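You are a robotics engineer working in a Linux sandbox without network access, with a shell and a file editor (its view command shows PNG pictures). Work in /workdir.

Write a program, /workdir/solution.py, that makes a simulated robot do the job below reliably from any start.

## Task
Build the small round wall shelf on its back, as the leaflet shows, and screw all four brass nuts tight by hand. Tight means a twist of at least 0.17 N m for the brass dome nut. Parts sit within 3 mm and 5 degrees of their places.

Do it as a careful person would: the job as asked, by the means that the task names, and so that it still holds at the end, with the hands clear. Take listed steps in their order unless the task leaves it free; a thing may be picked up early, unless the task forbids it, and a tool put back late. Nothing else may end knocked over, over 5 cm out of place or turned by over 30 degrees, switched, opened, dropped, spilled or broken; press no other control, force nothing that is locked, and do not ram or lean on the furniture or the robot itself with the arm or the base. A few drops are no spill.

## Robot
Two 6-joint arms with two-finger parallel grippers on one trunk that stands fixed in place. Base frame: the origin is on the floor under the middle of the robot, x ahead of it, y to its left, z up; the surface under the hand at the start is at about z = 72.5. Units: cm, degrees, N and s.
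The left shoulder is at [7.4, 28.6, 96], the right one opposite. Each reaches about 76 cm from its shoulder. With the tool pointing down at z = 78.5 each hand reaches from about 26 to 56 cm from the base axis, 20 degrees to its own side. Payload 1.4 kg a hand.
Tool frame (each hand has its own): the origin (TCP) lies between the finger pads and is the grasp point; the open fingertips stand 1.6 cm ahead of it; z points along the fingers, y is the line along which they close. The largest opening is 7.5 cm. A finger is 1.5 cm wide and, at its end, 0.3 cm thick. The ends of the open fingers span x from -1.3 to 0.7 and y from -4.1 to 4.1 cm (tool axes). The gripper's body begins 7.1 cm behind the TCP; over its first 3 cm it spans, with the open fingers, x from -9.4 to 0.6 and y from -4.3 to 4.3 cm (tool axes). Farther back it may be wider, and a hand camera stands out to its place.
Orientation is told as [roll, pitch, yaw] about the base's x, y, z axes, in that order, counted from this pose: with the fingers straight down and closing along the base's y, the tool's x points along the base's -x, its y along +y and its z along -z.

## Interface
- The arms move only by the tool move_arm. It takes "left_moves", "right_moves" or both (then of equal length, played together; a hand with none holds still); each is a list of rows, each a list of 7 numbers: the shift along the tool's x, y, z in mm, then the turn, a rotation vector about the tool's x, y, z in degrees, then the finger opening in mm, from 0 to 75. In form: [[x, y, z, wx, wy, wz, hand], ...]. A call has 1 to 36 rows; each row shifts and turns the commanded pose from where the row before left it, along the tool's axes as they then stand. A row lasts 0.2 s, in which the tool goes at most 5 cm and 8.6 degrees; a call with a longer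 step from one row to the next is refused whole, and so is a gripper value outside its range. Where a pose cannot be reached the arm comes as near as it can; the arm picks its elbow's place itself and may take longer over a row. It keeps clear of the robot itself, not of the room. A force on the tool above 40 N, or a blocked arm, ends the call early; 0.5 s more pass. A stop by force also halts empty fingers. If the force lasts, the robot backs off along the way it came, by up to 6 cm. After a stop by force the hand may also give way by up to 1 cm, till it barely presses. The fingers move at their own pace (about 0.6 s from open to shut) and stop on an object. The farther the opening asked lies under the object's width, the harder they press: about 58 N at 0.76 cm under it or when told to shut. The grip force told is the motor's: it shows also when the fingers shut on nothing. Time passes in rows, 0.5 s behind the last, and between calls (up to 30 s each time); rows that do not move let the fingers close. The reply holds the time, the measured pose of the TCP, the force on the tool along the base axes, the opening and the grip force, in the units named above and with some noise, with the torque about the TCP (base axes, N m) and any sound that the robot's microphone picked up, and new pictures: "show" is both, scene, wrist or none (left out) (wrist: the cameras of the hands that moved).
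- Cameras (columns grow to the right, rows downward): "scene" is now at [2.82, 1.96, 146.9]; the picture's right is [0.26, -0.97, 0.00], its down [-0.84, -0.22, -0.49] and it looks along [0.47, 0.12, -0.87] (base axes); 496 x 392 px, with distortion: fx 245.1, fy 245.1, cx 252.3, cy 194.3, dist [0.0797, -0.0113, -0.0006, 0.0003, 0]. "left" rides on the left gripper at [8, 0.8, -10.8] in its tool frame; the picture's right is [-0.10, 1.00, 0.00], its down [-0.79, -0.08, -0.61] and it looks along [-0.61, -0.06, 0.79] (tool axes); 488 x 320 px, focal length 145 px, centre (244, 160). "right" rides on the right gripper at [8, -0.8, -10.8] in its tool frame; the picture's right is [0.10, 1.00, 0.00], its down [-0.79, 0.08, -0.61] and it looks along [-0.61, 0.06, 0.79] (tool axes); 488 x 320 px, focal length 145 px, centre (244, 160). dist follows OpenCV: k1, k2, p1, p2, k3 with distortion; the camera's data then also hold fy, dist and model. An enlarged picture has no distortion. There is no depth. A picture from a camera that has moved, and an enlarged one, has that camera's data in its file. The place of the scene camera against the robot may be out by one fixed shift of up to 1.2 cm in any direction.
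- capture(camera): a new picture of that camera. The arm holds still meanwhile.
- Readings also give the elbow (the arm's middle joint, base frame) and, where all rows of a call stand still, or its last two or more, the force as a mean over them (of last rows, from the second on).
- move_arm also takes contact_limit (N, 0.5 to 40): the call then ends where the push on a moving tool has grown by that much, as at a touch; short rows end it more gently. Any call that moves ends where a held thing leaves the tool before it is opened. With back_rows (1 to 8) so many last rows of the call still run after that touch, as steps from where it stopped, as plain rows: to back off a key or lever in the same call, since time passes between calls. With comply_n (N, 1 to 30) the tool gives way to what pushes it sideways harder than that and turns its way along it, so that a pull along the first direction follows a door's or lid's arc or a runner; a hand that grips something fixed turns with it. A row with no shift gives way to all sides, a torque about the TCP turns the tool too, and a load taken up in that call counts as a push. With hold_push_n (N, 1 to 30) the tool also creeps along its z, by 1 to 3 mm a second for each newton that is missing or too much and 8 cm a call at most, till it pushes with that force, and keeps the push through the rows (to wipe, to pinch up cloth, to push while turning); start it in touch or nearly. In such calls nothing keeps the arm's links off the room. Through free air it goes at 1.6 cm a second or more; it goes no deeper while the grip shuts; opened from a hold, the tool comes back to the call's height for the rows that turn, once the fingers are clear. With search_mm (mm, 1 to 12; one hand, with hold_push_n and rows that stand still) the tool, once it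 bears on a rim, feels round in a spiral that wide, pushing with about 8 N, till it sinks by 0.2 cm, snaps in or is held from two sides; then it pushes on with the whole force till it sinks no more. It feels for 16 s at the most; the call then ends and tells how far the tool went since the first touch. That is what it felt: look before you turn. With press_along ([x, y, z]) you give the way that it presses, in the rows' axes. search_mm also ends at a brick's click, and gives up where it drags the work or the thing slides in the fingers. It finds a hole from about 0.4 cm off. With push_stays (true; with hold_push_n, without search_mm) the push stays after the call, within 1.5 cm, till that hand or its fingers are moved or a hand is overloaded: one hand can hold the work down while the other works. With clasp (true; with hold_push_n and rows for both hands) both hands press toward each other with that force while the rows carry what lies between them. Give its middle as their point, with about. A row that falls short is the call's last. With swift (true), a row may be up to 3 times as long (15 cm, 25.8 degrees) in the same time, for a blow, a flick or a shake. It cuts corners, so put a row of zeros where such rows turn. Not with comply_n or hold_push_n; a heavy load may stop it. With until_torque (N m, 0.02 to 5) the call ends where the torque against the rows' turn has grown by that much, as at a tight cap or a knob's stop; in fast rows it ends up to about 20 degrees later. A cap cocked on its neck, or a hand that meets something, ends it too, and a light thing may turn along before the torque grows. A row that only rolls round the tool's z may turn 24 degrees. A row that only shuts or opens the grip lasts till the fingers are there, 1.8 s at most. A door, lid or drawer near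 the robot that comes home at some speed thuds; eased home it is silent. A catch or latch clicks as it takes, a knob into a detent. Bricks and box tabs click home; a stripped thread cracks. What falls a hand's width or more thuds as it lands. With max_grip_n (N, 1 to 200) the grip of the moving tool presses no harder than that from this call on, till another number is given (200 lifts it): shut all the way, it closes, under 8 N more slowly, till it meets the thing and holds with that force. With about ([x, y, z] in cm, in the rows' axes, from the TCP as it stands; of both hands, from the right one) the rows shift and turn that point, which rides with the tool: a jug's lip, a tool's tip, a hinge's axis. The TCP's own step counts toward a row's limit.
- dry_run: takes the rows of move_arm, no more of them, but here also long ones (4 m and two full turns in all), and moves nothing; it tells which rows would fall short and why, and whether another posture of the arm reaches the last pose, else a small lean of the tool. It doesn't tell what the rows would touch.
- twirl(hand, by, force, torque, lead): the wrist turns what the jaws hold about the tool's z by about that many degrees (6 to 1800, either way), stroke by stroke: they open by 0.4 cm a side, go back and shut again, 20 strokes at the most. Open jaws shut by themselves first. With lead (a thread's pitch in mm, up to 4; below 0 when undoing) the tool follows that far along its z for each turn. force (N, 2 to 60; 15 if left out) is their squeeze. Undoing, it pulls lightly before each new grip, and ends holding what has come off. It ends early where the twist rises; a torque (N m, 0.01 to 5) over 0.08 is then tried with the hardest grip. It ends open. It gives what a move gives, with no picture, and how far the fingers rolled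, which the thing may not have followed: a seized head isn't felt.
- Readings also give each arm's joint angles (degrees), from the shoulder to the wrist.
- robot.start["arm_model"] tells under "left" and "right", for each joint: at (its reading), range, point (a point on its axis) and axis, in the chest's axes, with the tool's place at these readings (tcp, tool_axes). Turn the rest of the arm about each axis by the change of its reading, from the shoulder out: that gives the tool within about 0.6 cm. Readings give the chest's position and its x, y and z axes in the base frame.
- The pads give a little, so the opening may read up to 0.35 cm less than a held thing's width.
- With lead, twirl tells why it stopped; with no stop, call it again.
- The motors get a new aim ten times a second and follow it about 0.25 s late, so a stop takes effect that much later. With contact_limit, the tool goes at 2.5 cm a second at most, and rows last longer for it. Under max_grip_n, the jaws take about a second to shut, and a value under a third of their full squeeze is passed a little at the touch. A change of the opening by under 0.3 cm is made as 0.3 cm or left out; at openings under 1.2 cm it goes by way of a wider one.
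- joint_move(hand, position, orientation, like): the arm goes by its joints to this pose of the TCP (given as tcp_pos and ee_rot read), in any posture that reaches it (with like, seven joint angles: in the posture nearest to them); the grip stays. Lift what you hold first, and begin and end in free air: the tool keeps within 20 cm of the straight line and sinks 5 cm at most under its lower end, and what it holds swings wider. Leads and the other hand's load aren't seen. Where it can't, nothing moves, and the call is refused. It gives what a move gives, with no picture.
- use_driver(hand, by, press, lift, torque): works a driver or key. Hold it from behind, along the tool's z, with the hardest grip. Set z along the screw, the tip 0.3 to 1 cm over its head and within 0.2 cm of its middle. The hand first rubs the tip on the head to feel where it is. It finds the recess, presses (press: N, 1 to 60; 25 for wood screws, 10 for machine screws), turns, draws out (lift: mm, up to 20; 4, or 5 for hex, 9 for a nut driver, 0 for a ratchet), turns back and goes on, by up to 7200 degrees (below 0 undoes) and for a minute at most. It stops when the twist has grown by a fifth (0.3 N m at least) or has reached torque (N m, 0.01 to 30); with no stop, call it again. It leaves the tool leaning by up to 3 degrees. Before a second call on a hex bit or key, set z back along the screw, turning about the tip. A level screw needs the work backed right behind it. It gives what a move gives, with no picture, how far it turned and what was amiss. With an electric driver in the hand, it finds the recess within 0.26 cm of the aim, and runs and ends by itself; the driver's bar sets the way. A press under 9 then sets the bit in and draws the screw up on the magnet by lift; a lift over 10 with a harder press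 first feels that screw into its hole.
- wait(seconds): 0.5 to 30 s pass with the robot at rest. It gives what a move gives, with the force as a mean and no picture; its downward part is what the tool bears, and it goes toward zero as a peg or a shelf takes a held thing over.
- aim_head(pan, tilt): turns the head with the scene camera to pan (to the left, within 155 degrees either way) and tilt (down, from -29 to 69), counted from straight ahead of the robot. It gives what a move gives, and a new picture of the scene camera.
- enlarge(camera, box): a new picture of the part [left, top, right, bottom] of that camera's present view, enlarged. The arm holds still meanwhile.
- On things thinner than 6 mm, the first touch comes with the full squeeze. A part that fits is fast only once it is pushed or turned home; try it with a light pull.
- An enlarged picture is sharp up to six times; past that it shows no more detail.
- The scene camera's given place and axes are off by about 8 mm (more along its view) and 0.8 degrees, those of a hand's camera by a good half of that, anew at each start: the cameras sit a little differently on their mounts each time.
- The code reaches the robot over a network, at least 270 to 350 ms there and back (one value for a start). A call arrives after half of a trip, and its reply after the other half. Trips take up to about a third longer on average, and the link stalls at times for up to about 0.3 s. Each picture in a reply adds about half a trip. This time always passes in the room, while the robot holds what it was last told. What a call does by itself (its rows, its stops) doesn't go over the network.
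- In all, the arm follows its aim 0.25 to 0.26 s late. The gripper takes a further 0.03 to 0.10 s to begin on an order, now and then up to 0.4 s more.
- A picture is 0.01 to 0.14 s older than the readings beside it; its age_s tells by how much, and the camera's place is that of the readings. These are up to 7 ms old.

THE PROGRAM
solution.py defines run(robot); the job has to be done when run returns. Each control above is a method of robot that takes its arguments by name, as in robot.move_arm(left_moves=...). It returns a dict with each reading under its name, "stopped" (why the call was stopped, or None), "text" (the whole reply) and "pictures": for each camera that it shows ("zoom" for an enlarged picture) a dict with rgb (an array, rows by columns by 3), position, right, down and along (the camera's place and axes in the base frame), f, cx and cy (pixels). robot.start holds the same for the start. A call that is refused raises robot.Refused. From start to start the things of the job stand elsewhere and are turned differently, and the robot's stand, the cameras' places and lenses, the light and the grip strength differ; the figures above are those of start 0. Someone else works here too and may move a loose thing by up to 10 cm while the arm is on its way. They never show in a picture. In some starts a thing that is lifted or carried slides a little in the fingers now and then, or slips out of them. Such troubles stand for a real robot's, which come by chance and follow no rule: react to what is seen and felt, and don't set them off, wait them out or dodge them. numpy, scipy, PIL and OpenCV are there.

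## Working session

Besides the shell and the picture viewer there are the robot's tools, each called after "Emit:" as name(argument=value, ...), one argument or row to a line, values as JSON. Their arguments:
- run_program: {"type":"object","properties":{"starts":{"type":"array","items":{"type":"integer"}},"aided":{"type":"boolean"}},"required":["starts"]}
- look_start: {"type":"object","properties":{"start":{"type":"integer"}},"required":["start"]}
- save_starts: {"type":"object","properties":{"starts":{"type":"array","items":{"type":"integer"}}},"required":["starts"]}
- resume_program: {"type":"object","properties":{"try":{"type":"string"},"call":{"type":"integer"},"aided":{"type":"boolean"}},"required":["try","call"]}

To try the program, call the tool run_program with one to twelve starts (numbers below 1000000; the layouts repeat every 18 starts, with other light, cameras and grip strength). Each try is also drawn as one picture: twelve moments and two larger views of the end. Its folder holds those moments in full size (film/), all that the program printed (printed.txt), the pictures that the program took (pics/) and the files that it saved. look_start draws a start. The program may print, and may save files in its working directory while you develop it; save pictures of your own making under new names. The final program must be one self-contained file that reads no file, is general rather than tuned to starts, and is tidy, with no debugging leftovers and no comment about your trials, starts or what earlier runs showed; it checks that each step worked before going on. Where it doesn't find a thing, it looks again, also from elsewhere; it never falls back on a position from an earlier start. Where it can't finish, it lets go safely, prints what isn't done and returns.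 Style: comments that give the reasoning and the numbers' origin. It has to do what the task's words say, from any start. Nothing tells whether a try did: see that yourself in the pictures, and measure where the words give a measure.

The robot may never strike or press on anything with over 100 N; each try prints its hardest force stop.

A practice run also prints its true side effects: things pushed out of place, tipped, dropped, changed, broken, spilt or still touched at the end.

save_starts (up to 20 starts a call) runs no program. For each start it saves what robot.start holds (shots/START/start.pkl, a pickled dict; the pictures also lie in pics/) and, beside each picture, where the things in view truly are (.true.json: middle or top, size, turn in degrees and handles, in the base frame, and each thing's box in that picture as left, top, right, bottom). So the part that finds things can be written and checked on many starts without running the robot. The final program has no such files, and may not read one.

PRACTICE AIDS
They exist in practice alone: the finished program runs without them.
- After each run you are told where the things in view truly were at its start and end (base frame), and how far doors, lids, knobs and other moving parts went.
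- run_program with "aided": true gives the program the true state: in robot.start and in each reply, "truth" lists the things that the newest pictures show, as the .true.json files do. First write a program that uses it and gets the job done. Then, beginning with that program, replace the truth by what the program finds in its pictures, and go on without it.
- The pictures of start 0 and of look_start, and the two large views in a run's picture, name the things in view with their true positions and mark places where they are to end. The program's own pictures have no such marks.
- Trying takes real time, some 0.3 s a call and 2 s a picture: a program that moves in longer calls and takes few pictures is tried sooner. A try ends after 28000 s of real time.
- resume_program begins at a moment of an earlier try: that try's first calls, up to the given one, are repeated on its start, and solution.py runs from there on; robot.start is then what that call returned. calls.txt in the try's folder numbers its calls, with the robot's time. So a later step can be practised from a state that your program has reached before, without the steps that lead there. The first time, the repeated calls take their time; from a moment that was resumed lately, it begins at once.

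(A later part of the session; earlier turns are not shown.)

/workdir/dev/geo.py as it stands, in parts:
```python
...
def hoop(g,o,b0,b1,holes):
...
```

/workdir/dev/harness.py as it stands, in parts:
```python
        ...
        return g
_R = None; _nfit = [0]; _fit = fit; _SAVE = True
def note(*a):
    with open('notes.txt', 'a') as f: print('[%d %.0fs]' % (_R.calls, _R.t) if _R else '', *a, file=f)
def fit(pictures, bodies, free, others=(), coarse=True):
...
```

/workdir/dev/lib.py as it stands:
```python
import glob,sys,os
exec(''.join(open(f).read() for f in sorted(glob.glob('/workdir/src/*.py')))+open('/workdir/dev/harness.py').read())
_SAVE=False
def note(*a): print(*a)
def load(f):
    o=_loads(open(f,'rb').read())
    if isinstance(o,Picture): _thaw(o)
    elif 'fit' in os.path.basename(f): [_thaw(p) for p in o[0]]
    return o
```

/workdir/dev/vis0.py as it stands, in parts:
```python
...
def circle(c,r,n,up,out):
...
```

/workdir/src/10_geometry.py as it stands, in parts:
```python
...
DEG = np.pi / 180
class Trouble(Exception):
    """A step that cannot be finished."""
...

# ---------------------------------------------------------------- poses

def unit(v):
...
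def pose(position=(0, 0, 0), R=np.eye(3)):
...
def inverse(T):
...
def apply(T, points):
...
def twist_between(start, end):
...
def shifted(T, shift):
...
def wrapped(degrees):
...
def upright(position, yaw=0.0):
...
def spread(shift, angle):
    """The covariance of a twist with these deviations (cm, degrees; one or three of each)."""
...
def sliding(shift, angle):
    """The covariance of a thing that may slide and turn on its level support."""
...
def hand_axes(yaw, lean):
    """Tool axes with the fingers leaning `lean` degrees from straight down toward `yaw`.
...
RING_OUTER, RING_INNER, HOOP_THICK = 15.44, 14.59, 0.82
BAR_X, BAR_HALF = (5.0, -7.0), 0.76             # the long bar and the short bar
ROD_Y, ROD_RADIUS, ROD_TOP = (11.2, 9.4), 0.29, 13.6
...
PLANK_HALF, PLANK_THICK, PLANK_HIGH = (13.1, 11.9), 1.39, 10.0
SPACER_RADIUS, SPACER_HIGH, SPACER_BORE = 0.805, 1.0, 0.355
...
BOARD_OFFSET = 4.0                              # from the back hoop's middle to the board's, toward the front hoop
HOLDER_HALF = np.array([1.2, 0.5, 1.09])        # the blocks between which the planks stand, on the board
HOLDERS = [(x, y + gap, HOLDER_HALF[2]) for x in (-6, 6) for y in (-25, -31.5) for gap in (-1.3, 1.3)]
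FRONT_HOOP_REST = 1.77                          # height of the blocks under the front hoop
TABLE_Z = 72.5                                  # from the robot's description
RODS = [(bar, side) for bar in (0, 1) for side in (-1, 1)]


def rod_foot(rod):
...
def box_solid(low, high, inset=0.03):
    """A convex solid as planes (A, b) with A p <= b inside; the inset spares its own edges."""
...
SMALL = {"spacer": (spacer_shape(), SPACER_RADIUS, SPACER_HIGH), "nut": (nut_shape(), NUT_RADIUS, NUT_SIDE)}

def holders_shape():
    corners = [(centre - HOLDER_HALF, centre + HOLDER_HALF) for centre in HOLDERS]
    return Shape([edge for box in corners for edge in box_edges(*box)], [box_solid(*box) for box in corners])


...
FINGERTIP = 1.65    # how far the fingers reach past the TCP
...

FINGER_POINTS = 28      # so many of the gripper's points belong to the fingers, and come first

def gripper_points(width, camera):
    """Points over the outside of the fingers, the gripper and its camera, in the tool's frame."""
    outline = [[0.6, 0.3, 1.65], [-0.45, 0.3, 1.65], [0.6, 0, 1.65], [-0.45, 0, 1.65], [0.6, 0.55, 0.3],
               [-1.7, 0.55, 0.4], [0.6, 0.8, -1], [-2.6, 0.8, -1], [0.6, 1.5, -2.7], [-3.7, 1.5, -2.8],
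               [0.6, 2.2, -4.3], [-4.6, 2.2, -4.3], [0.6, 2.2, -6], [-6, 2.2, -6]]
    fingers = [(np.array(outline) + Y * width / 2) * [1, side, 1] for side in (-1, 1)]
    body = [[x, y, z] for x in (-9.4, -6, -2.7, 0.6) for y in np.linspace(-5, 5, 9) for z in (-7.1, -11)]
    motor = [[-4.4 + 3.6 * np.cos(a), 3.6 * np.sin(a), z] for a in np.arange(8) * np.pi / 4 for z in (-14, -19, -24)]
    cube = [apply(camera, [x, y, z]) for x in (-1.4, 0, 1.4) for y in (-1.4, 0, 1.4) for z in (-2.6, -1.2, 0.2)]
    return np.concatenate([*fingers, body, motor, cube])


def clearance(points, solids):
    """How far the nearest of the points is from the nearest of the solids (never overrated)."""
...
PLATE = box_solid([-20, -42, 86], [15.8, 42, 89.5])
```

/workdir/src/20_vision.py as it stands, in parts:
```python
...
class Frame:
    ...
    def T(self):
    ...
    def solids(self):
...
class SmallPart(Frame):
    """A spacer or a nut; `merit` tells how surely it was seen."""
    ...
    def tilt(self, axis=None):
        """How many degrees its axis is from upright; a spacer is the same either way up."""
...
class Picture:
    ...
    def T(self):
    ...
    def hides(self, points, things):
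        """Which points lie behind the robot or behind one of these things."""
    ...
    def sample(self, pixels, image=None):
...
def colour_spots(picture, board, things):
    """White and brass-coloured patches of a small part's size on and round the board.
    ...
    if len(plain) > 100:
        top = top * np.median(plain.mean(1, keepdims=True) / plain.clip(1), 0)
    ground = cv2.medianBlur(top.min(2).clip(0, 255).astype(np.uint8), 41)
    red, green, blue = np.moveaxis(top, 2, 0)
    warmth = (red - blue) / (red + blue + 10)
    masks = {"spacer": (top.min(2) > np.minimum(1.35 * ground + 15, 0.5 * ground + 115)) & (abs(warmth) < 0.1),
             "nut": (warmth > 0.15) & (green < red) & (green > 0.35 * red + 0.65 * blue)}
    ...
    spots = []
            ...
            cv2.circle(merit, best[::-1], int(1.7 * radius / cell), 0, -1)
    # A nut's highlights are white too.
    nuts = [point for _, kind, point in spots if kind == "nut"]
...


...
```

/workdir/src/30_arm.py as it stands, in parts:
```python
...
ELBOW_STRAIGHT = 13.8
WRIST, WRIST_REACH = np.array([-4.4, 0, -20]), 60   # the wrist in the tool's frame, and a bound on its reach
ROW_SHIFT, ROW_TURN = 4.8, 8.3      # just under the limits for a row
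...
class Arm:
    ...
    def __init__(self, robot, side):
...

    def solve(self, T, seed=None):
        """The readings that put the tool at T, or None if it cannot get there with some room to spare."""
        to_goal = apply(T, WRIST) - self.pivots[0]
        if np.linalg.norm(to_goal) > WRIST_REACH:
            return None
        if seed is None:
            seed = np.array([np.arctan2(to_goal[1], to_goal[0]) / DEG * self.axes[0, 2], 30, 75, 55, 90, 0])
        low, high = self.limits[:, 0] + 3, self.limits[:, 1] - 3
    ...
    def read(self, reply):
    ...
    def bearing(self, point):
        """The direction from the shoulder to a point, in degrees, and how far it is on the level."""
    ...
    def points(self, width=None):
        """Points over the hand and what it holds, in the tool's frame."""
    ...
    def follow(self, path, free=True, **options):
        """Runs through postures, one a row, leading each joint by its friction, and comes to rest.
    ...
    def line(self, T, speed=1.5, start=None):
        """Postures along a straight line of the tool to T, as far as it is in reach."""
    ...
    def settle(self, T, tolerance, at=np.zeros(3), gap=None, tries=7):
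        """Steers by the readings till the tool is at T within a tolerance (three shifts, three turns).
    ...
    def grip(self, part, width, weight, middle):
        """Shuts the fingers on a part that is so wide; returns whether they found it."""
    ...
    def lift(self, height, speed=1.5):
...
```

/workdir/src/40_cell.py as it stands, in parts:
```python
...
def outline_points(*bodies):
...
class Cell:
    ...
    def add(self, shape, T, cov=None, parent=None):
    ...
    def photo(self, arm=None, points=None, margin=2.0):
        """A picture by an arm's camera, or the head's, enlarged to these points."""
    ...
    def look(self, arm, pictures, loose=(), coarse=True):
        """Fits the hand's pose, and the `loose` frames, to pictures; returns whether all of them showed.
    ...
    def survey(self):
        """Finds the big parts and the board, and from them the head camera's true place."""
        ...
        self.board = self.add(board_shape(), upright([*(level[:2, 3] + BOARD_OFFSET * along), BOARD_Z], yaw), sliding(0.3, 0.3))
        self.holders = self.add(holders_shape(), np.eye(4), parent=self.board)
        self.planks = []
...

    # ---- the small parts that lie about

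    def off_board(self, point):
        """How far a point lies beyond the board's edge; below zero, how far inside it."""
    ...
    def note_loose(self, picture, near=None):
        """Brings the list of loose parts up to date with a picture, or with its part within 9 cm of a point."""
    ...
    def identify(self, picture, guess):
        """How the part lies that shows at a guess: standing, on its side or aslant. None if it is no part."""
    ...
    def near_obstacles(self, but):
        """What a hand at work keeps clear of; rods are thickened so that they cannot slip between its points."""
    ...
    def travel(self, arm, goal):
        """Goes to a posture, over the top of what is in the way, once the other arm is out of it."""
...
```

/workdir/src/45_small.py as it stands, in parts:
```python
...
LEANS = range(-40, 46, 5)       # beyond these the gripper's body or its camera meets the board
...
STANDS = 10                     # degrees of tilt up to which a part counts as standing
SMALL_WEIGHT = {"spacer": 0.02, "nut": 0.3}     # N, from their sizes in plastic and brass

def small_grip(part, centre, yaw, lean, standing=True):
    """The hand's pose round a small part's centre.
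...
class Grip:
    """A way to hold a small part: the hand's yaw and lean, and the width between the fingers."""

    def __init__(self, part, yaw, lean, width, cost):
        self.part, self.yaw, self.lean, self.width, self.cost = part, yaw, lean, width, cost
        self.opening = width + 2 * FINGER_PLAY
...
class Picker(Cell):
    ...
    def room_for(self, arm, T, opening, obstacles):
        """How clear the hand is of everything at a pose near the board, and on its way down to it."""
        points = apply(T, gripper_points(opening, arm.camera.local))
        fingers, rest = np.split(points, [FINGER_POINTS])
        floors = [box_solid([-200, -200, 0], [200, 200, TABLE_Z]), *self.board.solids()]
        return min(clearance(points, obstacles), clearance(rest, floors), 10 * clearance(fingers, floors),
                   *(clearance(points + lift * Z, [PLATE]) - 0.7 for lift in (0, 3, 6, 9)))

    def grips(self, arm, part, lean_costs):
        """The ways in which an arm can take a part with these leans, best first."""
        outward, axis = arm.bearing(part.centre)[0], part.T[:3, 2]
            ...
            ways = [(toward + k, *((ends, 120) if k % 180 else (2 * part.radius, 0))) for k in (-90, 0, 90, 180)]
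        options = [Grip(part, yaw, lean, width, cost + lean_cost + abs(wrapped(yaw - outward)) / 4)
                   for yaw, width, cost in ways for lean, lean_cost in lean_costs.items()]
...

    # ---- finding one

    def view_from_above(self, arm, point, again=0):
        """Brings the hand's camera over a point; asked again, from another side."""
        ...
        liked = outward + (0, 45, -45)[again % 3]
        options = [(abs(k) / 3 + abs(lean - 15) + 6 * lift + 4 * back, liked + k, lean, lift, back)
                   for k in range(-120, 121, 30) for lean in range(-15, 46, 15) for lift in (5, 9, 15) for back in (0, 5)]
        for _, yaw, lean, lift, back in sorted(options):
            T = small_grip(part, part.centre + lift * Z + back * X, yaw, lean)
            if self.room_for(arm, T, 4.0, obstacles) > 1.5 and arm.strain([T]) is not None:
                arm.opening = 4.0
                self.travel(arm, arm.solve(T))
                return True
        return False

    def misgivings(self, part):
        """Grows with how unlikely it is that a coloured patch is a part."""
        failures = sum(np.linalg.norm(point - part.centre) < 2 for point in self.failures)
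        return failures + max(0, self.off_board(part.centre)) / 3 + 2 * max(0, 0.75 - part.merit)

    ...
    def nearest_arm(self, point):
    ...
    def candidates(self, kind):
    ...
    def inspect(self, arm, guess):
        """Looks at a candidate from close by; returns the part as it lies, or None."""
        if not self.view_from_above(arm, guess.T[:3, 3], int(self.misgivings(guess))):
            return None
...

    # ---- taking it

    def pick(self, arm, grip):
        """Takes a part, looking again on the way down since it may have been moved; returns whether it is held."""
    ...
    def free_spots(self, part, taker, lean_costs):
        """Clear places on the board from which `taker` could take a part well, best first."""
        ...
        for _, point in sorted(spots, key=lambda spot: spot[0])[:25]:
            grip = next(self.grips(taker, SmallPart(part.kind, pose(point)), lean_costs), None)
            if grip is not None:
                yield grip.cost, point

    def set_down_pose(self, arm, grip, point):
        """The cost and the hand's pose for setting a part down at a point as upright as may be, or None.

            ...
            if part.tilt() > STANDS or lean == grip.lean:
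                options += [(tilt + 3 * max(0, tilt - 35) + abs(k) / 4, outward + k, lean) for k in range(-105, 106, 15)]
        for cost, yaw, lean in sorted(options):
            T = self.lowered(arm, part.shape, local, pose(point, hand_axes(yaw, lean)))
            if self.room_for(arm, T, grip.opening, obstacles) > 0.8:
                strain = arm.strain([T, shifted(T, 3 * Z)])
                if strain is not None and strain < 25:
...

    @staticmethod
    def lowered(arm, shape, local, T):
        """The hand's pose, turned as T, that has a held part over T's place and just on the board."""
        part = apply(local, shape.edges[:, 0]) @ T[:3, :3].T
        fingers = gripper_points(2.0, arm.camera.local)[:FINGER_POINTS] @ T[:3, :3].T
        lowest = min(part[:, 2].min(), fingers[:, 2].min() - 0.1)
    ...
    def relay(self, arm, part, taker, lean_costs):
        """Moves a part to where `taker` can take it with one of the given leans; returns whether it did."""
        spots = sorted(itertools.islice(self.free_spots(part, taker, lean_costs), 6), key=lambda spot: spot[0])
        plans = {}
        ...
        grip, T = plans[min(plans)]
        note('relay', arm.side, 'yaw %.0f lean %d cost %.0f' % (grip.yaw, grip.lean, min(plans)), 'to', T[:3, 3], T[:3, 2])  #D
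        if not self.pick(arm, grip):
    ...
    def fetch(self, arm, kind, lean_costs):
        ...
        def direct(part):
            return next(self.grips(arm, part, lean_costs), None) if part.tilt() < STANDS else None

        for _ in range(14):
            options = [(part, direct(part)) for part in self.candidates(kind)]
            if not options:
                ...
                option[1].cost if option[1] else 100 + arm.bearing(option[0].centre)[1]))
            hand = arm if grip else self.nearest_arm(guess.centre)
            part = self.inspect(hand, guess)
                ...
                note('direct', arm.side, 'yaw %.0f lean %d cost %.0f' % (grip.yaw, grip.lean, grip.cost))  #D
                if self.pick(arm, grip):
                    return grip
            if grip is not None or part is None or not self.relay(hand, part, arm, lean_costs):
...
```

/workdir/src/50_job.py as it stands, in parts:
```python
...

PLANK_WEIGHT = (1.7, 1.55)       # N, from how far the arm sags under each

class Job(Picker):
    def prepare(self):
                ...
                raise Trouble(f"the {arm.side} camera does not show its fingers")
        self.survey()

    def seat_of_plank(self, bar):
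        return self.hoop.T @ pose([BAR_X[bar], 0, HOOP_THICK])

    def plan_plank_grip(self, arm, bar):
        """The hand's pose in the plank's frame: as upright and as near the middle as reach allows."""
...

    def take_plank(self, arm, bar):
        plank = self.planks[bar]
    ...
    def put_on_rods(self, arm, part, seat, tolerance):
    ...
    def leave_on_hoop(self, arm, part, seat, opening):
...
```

```bash
cd /workdir; python3 - <<'E'
p='src/10_geometry.py'; s=open(p).read()
a=s.index('HOLDER_HALF ='); b=s.index('TABLE_Z =')
s=s[:a]+'''FRONT_HOOP_REST = 1.77                          # height of the blocks under the front hoop
# The blocks on the board, as (x, y, half length, half width, height): they hold the planks and bear the front hoop.
BLOCKS = ([(x, y + gap, 1.2, 0.5, 2.18) for x in (-6, 6) for y in (-25, -31.5) for gap in (-1.3, 1.3)]
          + [(x, y, 1.15, 1.15, FRONT_HOOP_REST) for x in BAR_X for y in (24, 36)])
'''+s[b:]
s=s.replace('''def holders_shape():
    corners = [(centre - HOLDER_HALF, centre + HOLDER_HALF) for centre in HOLDERS]''','''def blocks_shape():
    corners = [(np.array([x - dx, y - dy, 0]), np.array([x + dx, y + dy, height])) for x, y, dx, dy, height in BLOCKS]''')
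s=s.replace('''FINGER_POINTS = 28      # so many of the gripper's points belong to the fingers, and come first''','''TIP_POINTS = 16     # so many of the gripper's points belong to the fingers' ends, and come first''')
a=s.index("    outline = [[0.6, 0.3, 1.65]"); b=s.index("    motor = [[")
s=s[:a]+'''    tip = [[0.6, 0.3, 1.65], [-0.45, 0.3, 1.65], [0.6, 0, 1.65], [-0.45, 0, 1.65], [0.6, 0.55, 0.3],
           [-1.7, 0.55, 0.4], [0.6, 0.8, -1], [-2.6, 0.8, -1]]
    root = [[0.6, 1.5, -2.7], [-3.7, 1.5, -2.8], [0.6, 2.2, -4.3], [-3, 2.2, -4.3], [-6, 2.2, -4.3],
            [0.6, 2.2, -6], [-4, 2.2, -6], [-8.5, 2.2, -6]]
    fingers = [(np.array(part) + Y * width / 2) * [1, side, 1] for part in (tip, root) for side in (-1, 1)]
    body = [[x, y, z] for x in (-9.4, -7, -4.4, -2, 0.6) for y in np.linspace(-5, 5, 9) for z in (-7.1, -9, -11)]
'''+s[b:]
open(p,'w').write(s)

p='src/20_vision.py'; s=open(p).read()
a=s.index("    masks = {\"spacer\""); b=s.index("    # A nut's highlights")
s=s[:a]+'''    masks = {"spacer": (light > np.minimum(1.35 * ground + 15, 0.5 * ground + 115)) & (abs(warmth) < 0.1),
             "nut": (warmth > 0.15) & (green < red) & (green > 0.35 * red + 0.65 * blue)}
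    offsets = np.hypot(*np.mgrid[-20:21, -20:21]) * cell
    rays = np.exp(1j * np.arange(16) * np.pi / 8)[:, None] * np.arange(1, 2.6, 0.1) / cell
    spots = []
    for kind, mask in masks.items():
        mask &= inside
        mask[mask] = ~(picture.hides(points[mask], things) | picture.hides(points[mask] - 0.7 * Z, things))
        radius, mask = SMALL[kind][1], mask.astype(np.float32)
        disc, rim = offsets < radius, abs(offsets - radius - 1.1) < 0.35
        merit = cv2.filter2D(mask, -1, disc / disc.sum() - 1.5 * rim / rim.sum())
        signal = light if kind == "spacer" else mask
        middle = cv2.filter2D(signal, -1, disc / disc.sum())
        for _ in range(12):
            best = np.unravel_index(merit.argmax(), merit.shape)
            if merit[best] < 0.45:
                break
            # A part stands out on all sides; glare beside a shadow, or a stripe, does not.
            around = picture.sample(np.dstack([best[1] + radius * rays.real, best[0] + radius * rays.imag]), signal)
            if around.min(1).max() < 0.85 * middle[best]:
                spots.append((merit[best], kind, points[best]))
            cv2.circle(merit, best[::-1], int(1.7 * radius / cell), 0, -1)
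'''+s[b:]
s=s.replace('''    ground = cv2.medianBlur(top.min(2).clip(0, 255).astype(np.uint8), 41)
''','''    light = top.min(2)
    ground = cv2.medianBlur(light.clip(0, 255).astype(np.uint8), 41)
''')
s=s.replace("top = top * np.median(plain.mean(1, keepdims=True) / plain.clip(1), 0)","top *= np.median(plain.mean(1, keepdims=True) / plain.clip(1), 0)")
open(p,'w').write(s)

p='src/40_cell.py'; s=open(p).read()
s=s.replace("self.holders = self.add(holders_shape(), np.eye(4), parent=self.board)","self.add(blocks_shape(), np.eye(4), parent=self.board)")
s=s.replace('''    # ---- the small parts that lie about
''','''    def calibrate_arm(self, arm):
        """Finds the arm's errors, which may be 4 cm and 6 degrees, from wide views high above the hoop."""
        side, found = np.sign(arm.pivots[0, 1]), 0
        for x, y, swing, lean in ((-6, 17, -20, 15), (-3, 11, 15, 35), (-8, 12, 0, 5), (-4, 20, -35, 30)):
            point = apply(self.hoop.T, [x, side * y, 22 - 2 * found])
            posture = arm.solve(pose(point, hand_axes(arm.bearing(point)[0] + side * swing, lean)))
            if posture is not None:
                self.travel(arm, posture)
                found += self.look(arm, [self.photo(arm)])
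            if found == 2:
                return
        if not found:
            raise Trouble(f"the {arm.side} hand's camera does not show the hoops")

    # ---- the small parts that lie about
''')
open(p,'w').write(s)

p='src/45_small.py'; s=open(p).read()
s=s.replace('''        fingers, rest = np.split(points, [FINGER_POINTS])
        floors = [box_solid([-200, -200, 0], [200, 200, TABLE_Z]), *self.board.solids()]
        return min(clearance(points, obstacles), clearance(rest, floors), 10 * clearance(fingers, floors),
                   *(clearance(points + lift * Z, [PLATE]) - 0.7 for lift in (0, 3, 6, 9)))''','''        tips, rest = np.split(points, [TIP_POINTS])
        floors = [box_solid([-200, -200, 0], [200, 200, TABLE_Z]), *self.board.solids()]
        # The fingertips are steered by sight; the rest of the hand sways, and gets more room.
        return min(clearance(tips, obstacles), 15 * clearance(tips, floors),
                   0.4 * clearance(rest, obstacles), 0.7 * clearance(rest, floors),
                   *(0.5 * clearance(points + lift * Z, [PLATE]) for lift in (0, 3, 6, 9)))''')
s=s.replace("[:FINGER_POINTS]","[:TIP_POINTS]")
s=s.replace('''if self.room_for(arm, T, 4.0, obstacles) > 1.5 and''','''if self.room_for(arm, T, 4.0, obstacles) > 1.1 and''')
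s=s.replace('''            if self.room_for(arm, T, grip.opening, obstacles) > 0.8:''','''            if self.room_for(arm, T, grip.opening, obstacles) > 1.0:''')
s=s.replace('''        return failures + max(0, self.off_board(part.centre)) / 3 + 2 * max(0, 0.75 - part.merit)''','''        return 0.4 * failures + max(0, self.off_board(part.centre)) / 3 + 3 * max(0, 0.75 - part.merit)''')
s=s.replace('''        failures = sum(np.linalg.norm(point - part.centre) < 2 for point in self.failures)
        return 0.4 * failures +''','''        return 0.4 * self.failures_at(part) +''')
s=s.replace('''    def misgivings(self, part):''','''    def failures_at(self, part):
        return sum(np.linalg.norm(point - part.centre) < 2 for point in self.failures)

    def misgivings(self, part):''')
a=s.index("        if not self.view_from_above(arm, guess.T"); b=s.index("    # ---- taking it")
s=s[:a]+'''        if not self.view_from_above(arm, guess.T[:3, 3], self.failures_at(guess)):
            return None
        picture = self.photo(arm, [guess.centre], 7)
        self.look(arm, [picture])
        self.note_loose(picture, guess.centre)
        # Under glare its colour may not stand out, though its outline does.
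        guess = next((part for part in self.loose
                      if part.kind == guess.kind and np.linalg.norm(part.centre - guess.centre) < 2), guess)
        part = self.identify(picture, guess)
        if part is not None:
            self.loose = [other for other in self.loose if other is not guess] + [part]
        return part

'''+s[b:]
s=s.replace("hand = arm if grip else self.nearest_arm(guess.centre)","hand = arm if grip and self.failures_at(guess) % 3 < 2 else self.nearest_arm(guess.centre)")
open(p,'w').write(s)

p='src/50_job.py'; s=open(p).read()
s=s.replace('''        self.survey()
''','''        self.survey()
        for arm in self.arms:
            self.calibrate_arm(arm)
''')
open(p,'w').write(s)
p='dev/harness.py'; s=open(p).read()
s=s.replace("print('[%d %.0fs]' % (_R.calls, _R.t) if _R else ''","print('[%d %.0fs %.0f]' % (_R.calls, _R.t, _time.time() - _T0) if _R else ''").replace("_R = None; _nfit","_T0 = _time.time(); _R = None; _nfit")
open(p,'w').write(s)
E
cat > dev/t_spots.py <<'E'
exec(open('/workdir/dev/lib.py').read())
def test(ck,pic):
    j,_=load(ck); p=load(pic)
    j.things=[t for t in j.things if t.parent is not j.board]; j.add(blocks_shape(),np.eye(4),parent=j.board)
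    sp=colour_spots(p,j.board.T,[x for x in j.things if x is not j.board])
    print(pic[5:],' '.join('%s%.2f(%.0f,%.0f)'%(k[0].upper(),m,*q[:2]) for m,k,q in sp if j.off_board(q)<3))
for s,c in ((0,99),(1,127),(11,115),(16,112)):
    test(f'runs/016_start{s}/ck{c:04d}.pkl',f'runs/016_start{s}/pic{c:04d}.pkl')
    test(f'runs/016_start{s}/ck{c:04d}.pkl',f'runs/016_start{s}/pic{c+2:04d}.pkl')
for k in (177,196,200,236,244,245,246,247,248,250,256,259): test('runs/018_start0/ck0235.pkl',f'runs/018_start0/pic{k:04d}.pkl')
E
python3 dev/t_spots.py
```

```text
016_start0/pic0099.pkl N0.94(49,-31) N0.94(56,-31) N0.94(42,-31) N0.88(37,-24) S0.83(56,-27) S0.83(61,-26) S0.83(46,-23) S0.79(32,-22)
016_start0/pic0101.pkl N0.97(42,-31) N0.97(48,-32) N0.95(55,-31) N0.93(37,-24) S0.88(46,-23) S0.64(60,-25) S0.58(32,-22)
016_start1/pic0127.pkl N0.95(61,-34) N0.94(54,-35) N0.94(50,-35) N0.88(42,-33) S0.84(34,-35) S0.84(60,-30) S0.83(43,-30) S0.81(40,-27)
016_start1/pic0129.pkl N0.96(50,-35) N0.96(41,-34) N0.95(54,-36) N0.86(60,-34) S0.82(43,-30) S0.81(40,-28)
016_start11/pic0115.pkl N0.89(38,-39) N0.88(43,-38) N0.88(32,-39) N0.87(27,-36) S0.83(52,-35) S0.82(20,-31) S0.80(36,-31) S0.72(41,-30)
016_start11/pic0117.pkl N0.99(32,-39) N0.98(38,-39) N0.98(42,-38) N0.97(27,-36) S0.88(36,-31) S0.75(41,-30)
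016_start16/pic0112.pkl N0.94(39,-26) N0.93(45,-24) N0.92(32,-25) S0.82(44,-20) S0.82(36,-19) S0.82(45,-17) S0.81(22,-16)
016_start16/pic0114.pkl N0.96(39,-26) N0.95(32,-26) S0.93(45,-17) S0.92(27,13) N0.82(45,-24) S0.82(36,-19)
018_start0/pic0177.pkl S0.81(61,-25) N0.66(56,-31)
018_start0/pic0196.pkl N0.96(56,-31)
018_start0/pic0200.pkl S0.89(31,-8)
018_start0/pic0236.pkl N0.92(56,-31) N0.88(49,-31) N0.87(42,-31) S0.82(46,-23) N0.81(37,-24)
018_start0/pic0244.pkl N0.93(56,-31) N0.90(49,-31) N0.87(42,-31) S0.83(46,-23) N0.81(37,-24)
018_start0/pic0245.pkl 
018_start0/pic0246.pkl N0.49(37,19)
018_start0/pic0247.pkl N0.51(37,19)
018_start0/pic0248.pkl N0.92(56,-31) N0.91(49,-31) N0.87(42,-31) N0.83(37,-24) S0.81(46,-23)
018_start0/pic0250.pkl N0.55(37,9)
018_start0/pic0256.pkl 
018_start0/pic0259.pkl N0.57(34,18)
```

```bash
cd /workdir; cat > dev/t1.py <<'E'
exec(open('/workdir/dev/lib.py').read())
j,_=load('runs/016_start6/ck0017.pkl'); a=j.right
j2,_=load('runs/016_start1/ck0127.pkl')
print(j.hoop.T[:3,3])
for err in (0*a.error,):
  a.error=err
  for lean in (45,55,65,75,85):
    for off in (6,8,10,11.5):
        depth=min(2.2, 7.1*np.cos(lean*DEG)-0.6*np.sin(lean*DEG)-1.4)
        g=pose([0,-off,PLANK_HIGH-depth],hand_axes(90,lean)); seat=j.seat_of_plank(0); pl=j.planks[0]
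        P=pl.T if (pl.T[:3,3]-a.pivots[0])@pl.T[:3,1]>0 else pl.T@upright(np.zeros(3),180)
        qs=[a.solve(T) for T in (P@g,seat@g,shifted(seat@g,14.3*Z))]
        print(lean,off,'%.1f'%depth,'self %.1f'%clearance(apply(g,a.points(3.5)),pl.shape.solids),[None if q is None else q[2:5].round().tolist() for q in qs])
E
python3 dev/t1.py; grep -n "grip" runs/016_start1/notes.txt | cut -c1-250
```

```text
[49.52  9.45 73.4 ]
45 6 2.2 self 1.1 [[136.0, -17.0, 105.0], [41.0, 47.0, 51.0], None]
45 8 2.2 self 1.1 [[141.0, -19.0, 106.0], [47.0, 45.0, 50.0], None]
45 10 2.2 self 1.1 [[145.0, -19.0, 108.0], [51.0, 45.0, 49.0], None]
45 11.5 2.2 self 1.1 [[148.0, -20.0, 108.0], [54.0, 45.0, 49.0], None]
55 6 2.2 self 1.1 [[145.0, -37.0, 109.0], [56.0, 31.0, 42.0], None]
55 8 2.2 self 1.1 [[149.0, -38.0, 111.0], [60.0, 31.0, 41.0], [27.0, 64.0, 41.0]]
55 10 2.2 self 1.1 [[153.0, -39.0, 112.0], [62.0, 32.0, 40.0], [34.0, 63.0, 40.0]]
55 11.5 2.2 self 1.1 [[156.0, -40.0, 113.0], [64.0, 33.0, 39.0], [36.0, 63.0, 39.0]]
65 6 1.1 self 1.1 [[152.0, -56.0, 113.0], [67.0, 15.0, 33.0], [47.0, 42.0, 33.0]]
65 8 1.1 self 1.1 [[156.0, -58.0, 115.0], [69.0, 17.0, 32.0], [49.0, 43.0, 32.0]]
65 10 1.1 self 1.1 [[160.0, -60.0, 117.0], [71.0, 19.0, 31.0], [51.0, 46.0, 31.0]]
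65 11.5 1.1 self 1.1 [[163.0, -61.0, 118.0], [71.0, 21.0, 30.0], [52.0, 48.0, 30.0]]
75 6 -0.1 self 1.1 [[156.0, -78.0, 116.0], [76.0, -6.0, 25.0], [63.0, 18.0, 25.0]]
75 8 -0.1 self 1.1 [[160.0, -81.0, 118.0], [78.0, -4.0, 24.0], [65.0, 20.0, 24.0]]
75 10 -0.1 self 1.1 [[164.0, -84.0, 121.0], [79.0, -1.0, 22.0], [66.0, 24.0, 22.0]]
75 11.5 -0.1 self 1.1 [None, [79.0, 2.0, 21.0], [66.0, 27.0, 21.0]]
85 6 -1.4 self 1.1 [None, [83.0, -38.0, 20.0], [77.0, -16.0, 20.0]]
85 8 -1.4 self 1.1 [None, [85.0, -37.0, 18.0], [79.0, -15.0, 18.0]]
85 10 -1.4 self 1.1 [None, [87.0, -35.0, 16.0], [80.0, -13.0, 16.0]]
85 11.5 -1.4 self 1.1 [None, [88.0, -34.0, 14.0], [81.0, -11.0, 14.0]]
18:[19 29s] grip 80.0 [ 0.   -2.   10.14] [array([ 13.34,  31.23, 149.38, -74.88, 102.69,   2.46]), array([ 19.06,  59.55,  72.45,  -2.1 ,  23.9 , -37.85]), array([ 19.05,  48.85,  58.64,  22.41,  23.88, -37.83])]
31:[27 45s] grip is [-0.09  0.09 -0.03  0.05  0.09  1.09]
72:[65 106s] grip 30.0 [0.  0.  7.8] [array([17.9 , 35.7 , 99.92, 15.97, 98.81, 14.63]), array([ 37.32,  48.58,  72.88,  39.4 ,  64.58, -48.76]), array([ 37.2 ,  46.36,  43.72,  70.37,  64.55, -48.9 ])]
86:[74 120s] grip is [-0.07 -0.04  0.03  0.34  0.13 -0.19]
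```

```bash
cd /workdir; python3 - <<'E'
p='src/10_geometry.py'; s=open(p).read()
s=s.replace('''# ---------------------------------------------------------------- poses
''','''def best_first(options, surcharge):
    """Yields (cost, option) pairs, cheapest first, working out the slow `surcharge` only as needed.

    A surcharge of None rules an option out.
    """
    ready = []
    for cost, option in sorted(options, key=lambda pair: pair[0]):
        while ready and ready[0][0] <= cost:
            yield ready.pop(0)
        extra = surcharge(option)
        if extra is not None:
            ready = sorted([*ready, (cost + extra, option)], key=lambda pair: pair[0])
    yield from ready


def cheapest(options, surcharge):
    return next(best_first(options, surcharge), (np.inf, None))


# ---------------------------------------------------------------- poses
''')
open(p,'w').write(s)

p='src/45_small.py'; s=open(p).read()
s=s.replace('''    def __init__(self, part, yaw, lean, width, cost):
        self.part, self.yaw, self.lean, self.width, self.cost = part, yaw, lean, width, cost''','''    def __init__(self, part, yaw, lean, width):
        self.part, self.yaw, self.lean, self.width = part, yaw, lean, width''')
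a=s.index("        options = [Grip(part"); b=s.index("    # ---- finding one")
s=s[:a]+'''        options = [(cost + lean_cost + abs(wrapped(yaw - outward)) / 4, Grip(part, yaw, lean, width))
                   for yaw, width, cost in ways for lean, lean_cost in lean_costs.items()]
        obstacles = self.near_obstacles(part)
        return best_first(options, lambda grip: self.awkwardness(arm, grip.T, grip.opening, obstacles, 0.2))

'''+s[b:]
s=s.replace('''    def grips(self, arm, part, lean_costs):
        """The ways in which an arm can take a part with these leans, best first."""''','''    def awkwardness(self, arm, T, opening, obstacles, least_room):
        """A cost for working at a pose near the board, or None if it cannot be done."""
        poses = [T, shifted(T, 3 * Z)]
        room = self.room_for(arm, T, opening, obstacles) if arm.may_reach(T) else 0
        strain = arm.strain(poses) if room > least_room else None
        return None if strain is None else strain + 50 * max(0, least_room + 0.7 - room)

    def grips(self, arm, part, lean_costs):
        """The ways in which an arm can take a part with these leans, each with its cost, best first."""''')
a=s.index("        options = [(abs(k) / 3 + abs(lean - 15)"); b=s.index("    def failures_at")
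s=s[:a]+'''        options = [(abs(k) / 3 + abs(lean - 15) + 6 * lift + 4 * back,
                    small_grip(part, part.centre + lift * Z + back * X, liked + k, lean))
                   for k in range(-120, 121, 30) for lean in range(-15, 46, 15) for lift in (5, 9, 15) for back in (0, 5)]
        _, T = cheapest(options, lambda T: self.awkwardness(arm, T, 4.0, obstacles, 0.8))
        if T is not None:
            arm.opening = 4.0
            self.travel(arm, arm.solve(T))
        return T is not None

'''+s[b:]
s=s.replace('''            grip = next(self.grips(taker, SmallPart(part.kind, pose(point)), lean_costs), None)
            if grip is not None:
                yield grip.cost, point''','''            for cost, _ in itertools.islice(self.grips(taker, SmallPart(part.kind, pose(point)), lean_costs), 1):
                yield cost, point''')
a=s.index("        for cost, yaw, lean in sorted(options):\n            T = self.lowered"); b=s.index("    @staticmethod")
s=s[:a]+'''        cost, T = cheapest(options, lambda T: self.awkwardness(
            arm, self.lowered(arm, part.shape, local, T), grip.opening, obstacles, 0.7))
        return cost, T

'''+s[b:]
s=s.replace('''options += [(tilt + 3 * max(0, tilt - 35) + abs(k) / 4, outward + k, lean) for k in range(-105, 106, 15)]
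        cost, T = cheapest(options, lambda T: self.awkwardness(
            arm, self.lowered(arm, part.shape, local, T), grip.opening, obstacles, 0.7))
        return cost, T
''','''options += [(tilt + 3 * max(0, tilt - 35) + abs(k) / 4, pose(point, hand_axes(outward + k, lean)))
                            for k in range(-105, 106, 15)]
        return cheapest(options, lambda T: self.awkwardness(
            arm, self.lowered(arm, part.shape, local, T), grip.opening, obstacles, 0.7))
''')
s=s.replace('''"""The cost and the hand's pose for setting a part down at a point as upright as may be, or None.''','''"""The cost of setting a part down at a point as upright as may be, and the hand's axes placed at that point.''')
a=s.index("        spots = sorted(itertools.islice"); b=s.index("        note('relay'")
s=s[:a]+'''        def way_on(grip):
            ways = []
            for spot_cost, point in spots:
                if not ways or spot_cost < min(ways)[0] - 5:
                    cost, places[grip, len(ways)] = self.set_down_pose(arm, grip, point)
                    ways.append((spot_cost + cost, len(ways)))
            cost, best = min(ways, default=(np.inf, None))
            places[grip] = places.get((grip, best))
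            return cost if cost < np.inf else None

        spots, places = sorted(itertools.islice(self.free_spots(part, taker, lean_costs), 6), key=lambda spot: spot[0]), {}
        grips = {grip.lean * 1000 + round(grip.yaw if part.tilt() > STANDS else 0): (cost, grip) for cost, grip in reversed(list(
            itertools.islice(self.grips(arm, part, {lean: abs(lean - 15) / 2 for lean in LEANS}), 30)))}
        cost, grip = cheapest(grips.values(), way_on)
        if grip is None:
            return False
        T = places[grip]
'''+s[b:]
s=s.replace("(grip.yaw, grip.lean, min(plans))","(grip.yaw, grip.lean, cost)")
s=s.replace('''            return next(self.grips(arm, part, lean_costs), None) if part.tilt() < STANDS else None
''','''            return next(self.grips(arm, part, lean_costs if part.tilt() < STANDS else {}), (np.inf, None))
''')
a=s.index("            options = [(part, direct(part))"); b=s.index("                if self.pick(arm, grip):\n                    return grip")
s=s[:a]+'''            options = [(part, direct(part)[0]) for part in self.candidates(kind)]
            if not options:
                break
            guess, cost = min(options, key=lambda option: 60 * self.misgivings(option[0])
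                              + min(option[1], RELAY_COST + arm.bearing(option[0].centre)[1] / 10))
            hand = arm if cost < RELAY_COST and self.failures_at(guess) % 3 < 2 else self.nearest_arm(guess.centre)
            part = self.inspect(hand, guess)
            cost, grip = direct(part) if part is not None and hand is arm else (np.inf, None)
            if grip is not None:
                note('direct', arm.side, 'yaw %.0f lean %d cost %.0f' % (grip.yaw, grip.lean, cost))  #D
'''+s[b:]
s=s.replace('''SMALL_WEIGHT =''','''RELAY_COST = 30                 # a grip more awkward than this is worse than moving the part first
SMALL_WEIGHT =''')
open(p,'w').write(s)

p='src/30_arm.py'; s=open(p).read()
s=s.replace('''        to_goal = apply(T, WRIST) - self.pivots[0]
        if np.linalg.norm(to_goal) > WRIST_REACH:
            return None
        if seed is None:
''','''        if not self.may_reach(T):
            return None
        if seed is None:
            to_goal = apply(T, WRIST) - self.pivots[0]
''')
s=s.replace('''    def solve(self, T, seed=None):''','''    def may_reach(self, T):
        return np.linalg.norm(apply(T, WRIST) - self.pivots[1]) < WRIST_REACH

    def solve(self, T, seed=None):''')
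s=s.replace("np.array([-4.4, 0, -20]), 60","np.array([-4.4, 0, -20]), 59")
open(p,'w').write(s)

p='src/50_job.py'; s=open(p).read()
a=s.index("    def plan_plank_grip"); b=s.index("    def take_plank")
s=s[:a]+'''    def choose_grip(self, arm, part, seat, options, opening):
        """The cheapest of some hand poses, in a big part's frame, that serve both where it lies and at its seat."""
        def surcharge(grip):
            placing = self.hoop.T @ seat @ grip
            poses = [placing, shifted(placing, (ROD_TOP + 0.7 - seat[2, 3]) * Z)]
            if any(clearance(apply(T, points[TIP_POINTS:]), others) < 0.8 for T in (part.T @ grip, *poses)):
                return None
            if clearance(apply(grip, points[TIP_POINTS:]), part.shape.solids) < 0.7:
                return None
            strains = arm.strain([part.T @ grip]), arm.strain(poses)
            return None if None in strains else sum(strains)

        others, points = self.near_obstacles(part), gripper_points(opening, arm.camera.local)
        cost, grip = cheapest(options, surcharge)
        if grip is None:
            raise Trouble("no grip on a part is in reach")
        note('grip %.0f' % cost, grip[:3, 3], grip[:3, 2], arm.solve(part.T @ grip), arm.solve(shifted(self.hoop.T @ seat @ grip, (ROD_TOP + 0.7 - seat[2, 3]) * Z)))  #D
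        return grip

    def plan_plank_grip(self, arm, bar):
        """The hand's pose in the plank's frame: as upright, as deep and as near the middle as reach allows."""
        options = []
        for lean in range(10, 76, 5):
            # The gripper's body has to stay above the plank's edge.
            depth = min(2.2, 7.1 * np.cos(lean * DEG) - 0.6 * np.sin(lean * DEG) - 1.4)
            options += [(lean + 3 * offset - 8 * depth, pose([0, -offset, PLANK_HIGH - depth], hand_axes(90, lean)))
                        for offset in (0, 2, 4, 6, 8)]
        return self.choose_grip(arm, self.planks[bar], pose([BAR_X[bar], 0, HOOP_THICK]), options, 3.5)

'''+s[b:]
s=s.replace('''    def seat_of_plank(self, bar):
        return self.hoop.T @ pose([BAR_X[bar], 0, HOOP_THICK])

''','')
s+='''
    # ---- the front hoop

    def plan_hoop_grip(self, arm):
        """The hand's pose in the front hoop's frame: across a bar, clear of the blocks under it."""
        options = []
        for x, y, yaw, lean in itertools.product(BAR_X, (0, -2.5, 2.5), (-90, 90), range(-10, 36, 5)):
            R = hand_axes(yaw, lean)
            options.append((abs(x) + 3 * abs(y) + abs(lean - 15) / 2,
                            pose([x, y, -0.45] - R @ [0.08 + lean / 120, 0, FINGERTIP], R)))
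        return self.choose_grip(arm, self.front, FRONT_SEAT, options, 4.0)

    def fit_front_hoop(self):
        arm, front = self.nearest_arm(self.front.T[:3, 3]), self.front
        arm.opening = 4.0
        for height in (9.0, 3.5):
            grip = self.plan_hoop_grip(arm)
            self.travel(arm, arm.solve(shifted(front.T @ grip, height * Z)))
            front.cov = sliding(0.05, 0.1)
            self.look(arm, [self.photo(arm, outline_points(front), 1)], [front])
        arm.settle(shifted(front.T @ grip, 3.5 * Z), (0.4, 0.4, 0.6, 2, 2, 2))
        arm.follow(arm.line(front.T @ grip)[0])
        self.look(arm, [self.photo(arm, outline_points(front), 1)], [front])
        arm.settle(front.T @ grip, (0.15, 0.25, 0.2, 0.7, 0.7, 0.7))
        arm.grip(front, 2 * BAR_HALF, HOOP_WEIGHT, np.zeros(3))
        self.look(arm, [self.photo(arm, outline_points(front), 1)], [front])
        note('grip is', twist_between(inverse(grip), front.local) / [1, 1, 1, DEG, DEG, DEG])  #D
        arm.lift(4, 0.8)
        front.cov = spread(0.1, 1.5)
        self.look(arm, [self.photo(arm, outline_points(front), 1), self.photo(None, outline_points(front), 1)], [front])
        note('grip is', twist_between(inverse(grip), front.local) / [1, 1, 1, DEG, DEG, DEG], 'bias', arm.bias)  #D
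        self.put_on_rods(arm, front, FRONT_SEAT, (0.04, 0.04, 0.22, 0.6, 0.6, 0.2))
        self.leave_on_hoop(arm, front, FRONT_SEAT, 4.0)
'''
s=s.replace('''PLANK_WEIGHT = (1.7, 1.55) ''','''FRONT_SEAT = pose((HOOP_THICK + PLANK_HIGH + SPACER_HIGH) * Z)
HOOP_WEIGHT = 1.5
PLANK_WEIGHT = (1.7, 1.55) ''')
open(p,'w').write(s)
E
cat > dev/t_plan.py <<'E'
exec(open('/workdir/dev/lib.py').read())
import time
j,_=load('runs/018_start0/ck0235.pkl')
j.things=[t for t in j.things if t.parent is not j.board]; j.add(blocks_shape(),np.eye(4),parent=j.board)
j.loose=[]
H0,B0,F0=j.hoop.local,j.board.local,j.front.local
P=[(p.local,p.parent) for p in j.planks]
for c in ((45.5,9),(50.5,4),(40.5,4),(35.5,9),(50.5,9),(35.5,-1),(45.5,-1),(35.5,14)):
    d=np.r_[c,0]-np.r_[H0[:2,3],0]
    j.hoop.local,j.board.local,j.front.local=shifted(H0,d),shifted(B0,d),shifted(F0,d)
    print(c); t=time.time()
    try: j.plan_hoop_grip(j.left)
    except Trouble as e: print(e)
    for k,p in enumerate(j.planks): p.parent=None; p.local=upright([c[0],c[1]-(27.5,21)[k],73.4],-90)
    for k in (0,1):
        try: j.plan_plank_grip(j.right,k)
        except Trouble as e: print(e)
        j.planks[k].local,j.planks[k].parent=P[k]
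E
python3 dev/t_plan.py
```

```text
(45.5, 9)
grip 13 [5.   0.23 1.2 ] [ 0.   -0.26 -0.97] [ -18.13   51.67   78.38   50.48   76.16 -107.95] [ 25.24  46.24  57.8   63.41  76.62 -61.9 ]
grip 52 [ 0.  -2.   7.8] [ 0.    0.77 -0.64] [ 24.47  17.16 142.25 -29.92 108.77  16.17] [ 32.45  52.58  41.74  49.46  48.58 -46.08]
grip 12 [0.  0.  7.8] [ 0.    0.5  -0.87] [ 28.78  29.31 109.28  11.12 104.04  24.98] [ 47.81  40.44  55.6   56.89  69.39 -39.11]
(50.5, 4)
grip 7 [-7.    0.23  1.2 ] [ 0.   -0.26 -0.97] [ -14.03   36.58  106.84   36.39   75.79 -103.7 ] [ 35.32  36.28  74.62  54.13  77.99 -51.58]
no grip on a part is in reach
grip 16 [0.  0.  7.8] [ 0.    0.5  -0.87] [ 19.34  33.86 102.21  11.95  99.77  16.48] [ 39.23  42.61  51.82  61.79  66.3  -47.76]
(40.5, 4)
grip 5 [5.   0.23 1.2 ] [ 0.   -0.26 -0.97] [ -13.27   39.78  100.91   38.8    75.73 -102.91] [ 33.7   40.31  67.92  57.12  77.74 -53.23]
grip 22 [0.  0.  7.8] [ 0.    0.57 -0.82] [ 14.46  11.41 138.96  -7.77  98.55  11.58] [ 36.55  44.12  50.62  58.97  61.6  -48.87]
grip -8 [0.  0.  7.8] [ 0.    0.17 -0.98] [ 21.39  29.46 105.78  32.01  93.78  20.41] [ 53.37  38.62  55.99  73.23  83.4  -37.58]
(35.5, 9)
grip 14 [ 5.   -0.08  1.2 ] [ 0.  0. -1.] [ -15.59   31.84  116.76   27.63   90.28 -104.77] [ 37.29  33.09  80.66  60.74  89.91 -50.8 ]
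grip 17 [0.  0.  7.8] [ 0.    0.57 -0.82] [ 28.13   5.93 144.93  -5.92 105.82  23.27] [ 45.    40.59  56.88  52.33  65.02 -40.23]
grip -3 [0.  0.  7.8] [ 0.    0.26 -0.97] [ 33.27  22.1  117.01  24.74  98.14  31.62] [ 61.19  37.17  58.29  67.11  82.05 -29.24]
(50.5, 9)
grip 14 [-7.   -0.08  1.2 ] [ 0.  0. -1.] [ -14.43   36.49  108.33   31.26   90.26 -103.6 ] [ 35.02  39.05  70.95  64.45  89.91 -53.08]
no grip on a part is in reach
grip 23 [0.  0.  7.8] [ 0.    0.64 -0.77] [ 27.32  33.09 107.8   -0.98 107.34  21.29] [ 41.26  43.28  54.09  49.88  60.01 -41.96]
(35.5, -1)
grip 5 [5.   0.23 1.2 ] [ 0.   -0.26 -0.97] [ -6.62  29.91 118.63  29.31  75.33 -95.98] [ 42.67  37.64  72.23  53.45  79.24 -44.14]
grip -3 [0.  0.  7.8] [ 0.    0.26 -0.97] [  4.28  12.03 131.71  18.    91.55   3.64] [ 41.2   38.47  56.61  71.08  78.12 -49.12]
grip -8 [0.  0.  7.8] [ 0.    0.17 -0.98] [ 16.09  17.88 123.41  25.74  93.01  15.23] [ 54.83  20.25  83.96  63.48  83.59 -36.13]
(45.5, -1)
grip 7 [-7.    0.23  1.2 ] [ 0.   -0.26 -0.97] [ -7.1   26.84 123.97  27.27  75.35 -96.48] [ 44.61  34.29  77.7   50.98  79.61 -42.19]
grip 33 [ 0.  -2.   7.8] [ 0.    0.71 -0.71] [  4.38  13.32 144.22 -25.63  93.55   2.81] [ 23.5   42.79  56.07  56.1   48.64 -59.54]
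grip -8 [0.  0.  7.8] [ 0.    0.17 -0.98] [12.27 35.87 95.37 35.59 92.43 11.49] [ 44.24  37.8   57.62  73.64  82.27 -46.7 ]
(35.5, 14)
grip 24 [5.   0.28 1.18] [-0.   -0.17 -0.98] [-38.06  46.79  91.89  43.23  83.95  52.72] [ 15.08  17.44 106.48  48.85  81.6  107.21]
grip 28 [ 0.  -2.   7.8] [ 0.    0.64 -0.77] [ 41.61   7.03 145.4   -8.01 115.26  33.85] [ 46.35  42.3   55.96  46.57  62.53 -36.92]
grip 7 [0.  0.  7.8] [ 0.    0.42 -0.91] [ 42.91  22.5  117.56  17.44 106.62  39.41] [ 62.4   38.99  56.69  57.63  77.73 -26.38]
```

```bash
cd /workdir; sed -i 's/if any(clearance(apply(T, points\[TIP_POINTS:\]), others) < 0.8 for T/if any(clearance(apply(T, points[TIP_POINTS:]), others) < 0.5 for T/' src/50_job.py; python3 dev/t_plan.py | grep -A3 '^(50'; cat > dev/t1.py <<'E'
exec(open('/workdir/dev/lib.py').read())
j,_=load('runs/016_start6/ck0017.pkl'); a=j.right; j.loose=[]; pl=j.planks[0]
if (pl.T[:3,3]-a.pivots[0])@pl.T[:3,1]<0: pl.local=pl.local@upright(np.zeros(3),180)
others=j.near_obstacles(pl); pts=gripper_points(3.5,a.camera.local)[TIP_POINTS:]
seat=j.hoop.T@pose([5,0,.82])
for lean in (55,60,65,70,75):
    for off in (2,4,6,8):
        depth=min(2.2, 7.1*np.cos(lean*DEG)-0.6*np.sin(lean*DEG)-1.4)
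        g=pose([0,-off,PLANK_HIGH-depth],hand_axes(90,lean)); Ts=(pl.T@g,seat@g,shifted(seat@g,13.5*Z))
        print(lean,off,'self %.1f'%clearance(apply(g,pts),pl.shape.solids),['%.1f'%clearance(apply(T,pts),others) for T in Ts],[a.strain([T]) and round(a.strain([T])) for T in Ts])
E
python3 dev/t1.py
```

```text
(50.5, 4)
grip 7 [-7.    0.23  1.2 ] [ 0.   -0.26 -0.97] [ -14.03   36.58  106.84   36.39   75.79 -103.7 ] [ 35.32  36.28  74.62  54.13  77.99 -51.58]
no grip on a part is in reach
grip 16 [0.  0.  7.8] [ 0.    0.5  -0.87] [ 19.34  33.86 102.21  11.95  99.77  16.48] [ 39.23  42.61  51.82  61.79  66.3  -47.76]
--
(50.5, 9)
grip 14 [-7.   -0.08  1.2 ] [ 0.  0. -1.] [ -14.43   36.49  108.33   31.26   90.26 -103.6 ] [ 35.02  39.05  70.95  64.45  89.91 -53.08]
no grip on a part is in reach
grip 23 [0.  0.  7.8] [ 0.    0.64 -0.77] [ 27.32  33.09 107.8   -0.98 107.34  21.29] [ 41.26  43.28  54.09  49.88  60.01 -41.96]
55 2 self 1.4 ['1.4', '0.7', '6.7'] [0, 8, None]
55 4 self 1.4 ['1.4', '-0.2', '6.8'] [0, 3, None]
55 6 self 1.4 ['1.4', '-0.1', '7.0'] [0, 0, None]
55 8 self 1.4 ['1.9', '-0.7', '8.9'] [0, 0, 23]
60 2 self 1.4 ['1.4', '0.4', '5.9'] [0, 1, None]
60 4 self 1.4 ['1.4', '0.0', '6.2'] [0, 0, 22]
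60 6 self 1.4 ['1.4', '-0.3', '6.8'] [0, 0, 16]
60 8 self 1.4 ['1.9', '-0.6', '8.7'] [0, 0, 12]
65 2 self 1.4 ['1.4', '0.0', '5.3'] [0, 0, 15]
65 4 self 1.4 ['1.4', '-0.2', '5.7'] [0, 0, 10]
65 6 self 1.4 ['1.4', '-0.6', '6.5'] [0, 0, 6]
65 8 self 1.6 ['1.9', '-0.6', '8.5'] [0, 0, 3]
70 2 self 1.0 ['1.4', '-0.2', '4.8'] [0, 0, 4]
70 4 self 1.4 ['1.4', '-0.4', '5.2'] [0, 0, 1]
70 6 self 1.4 ['1.4', '-0.6', '6.2'] [0, 0, 0]
70 8 self 1.8 ['1.9', '-0.6', '8.2'] [0, 0, 0]
75 2 self 0.6 ['1.4', '-0.4', '4.3'] [0, 0, 0]
75 4 self 1.4 ['1.4', '-0.6', '4.8'] [3, 0, 0]
75 6 self 1.4 ['1.4', '-0.5', '5.7'] [9, 0, 0]
75 8 self 1.9 ['1.9', '-0.6', '7.5'] [14, 0, 0]
```

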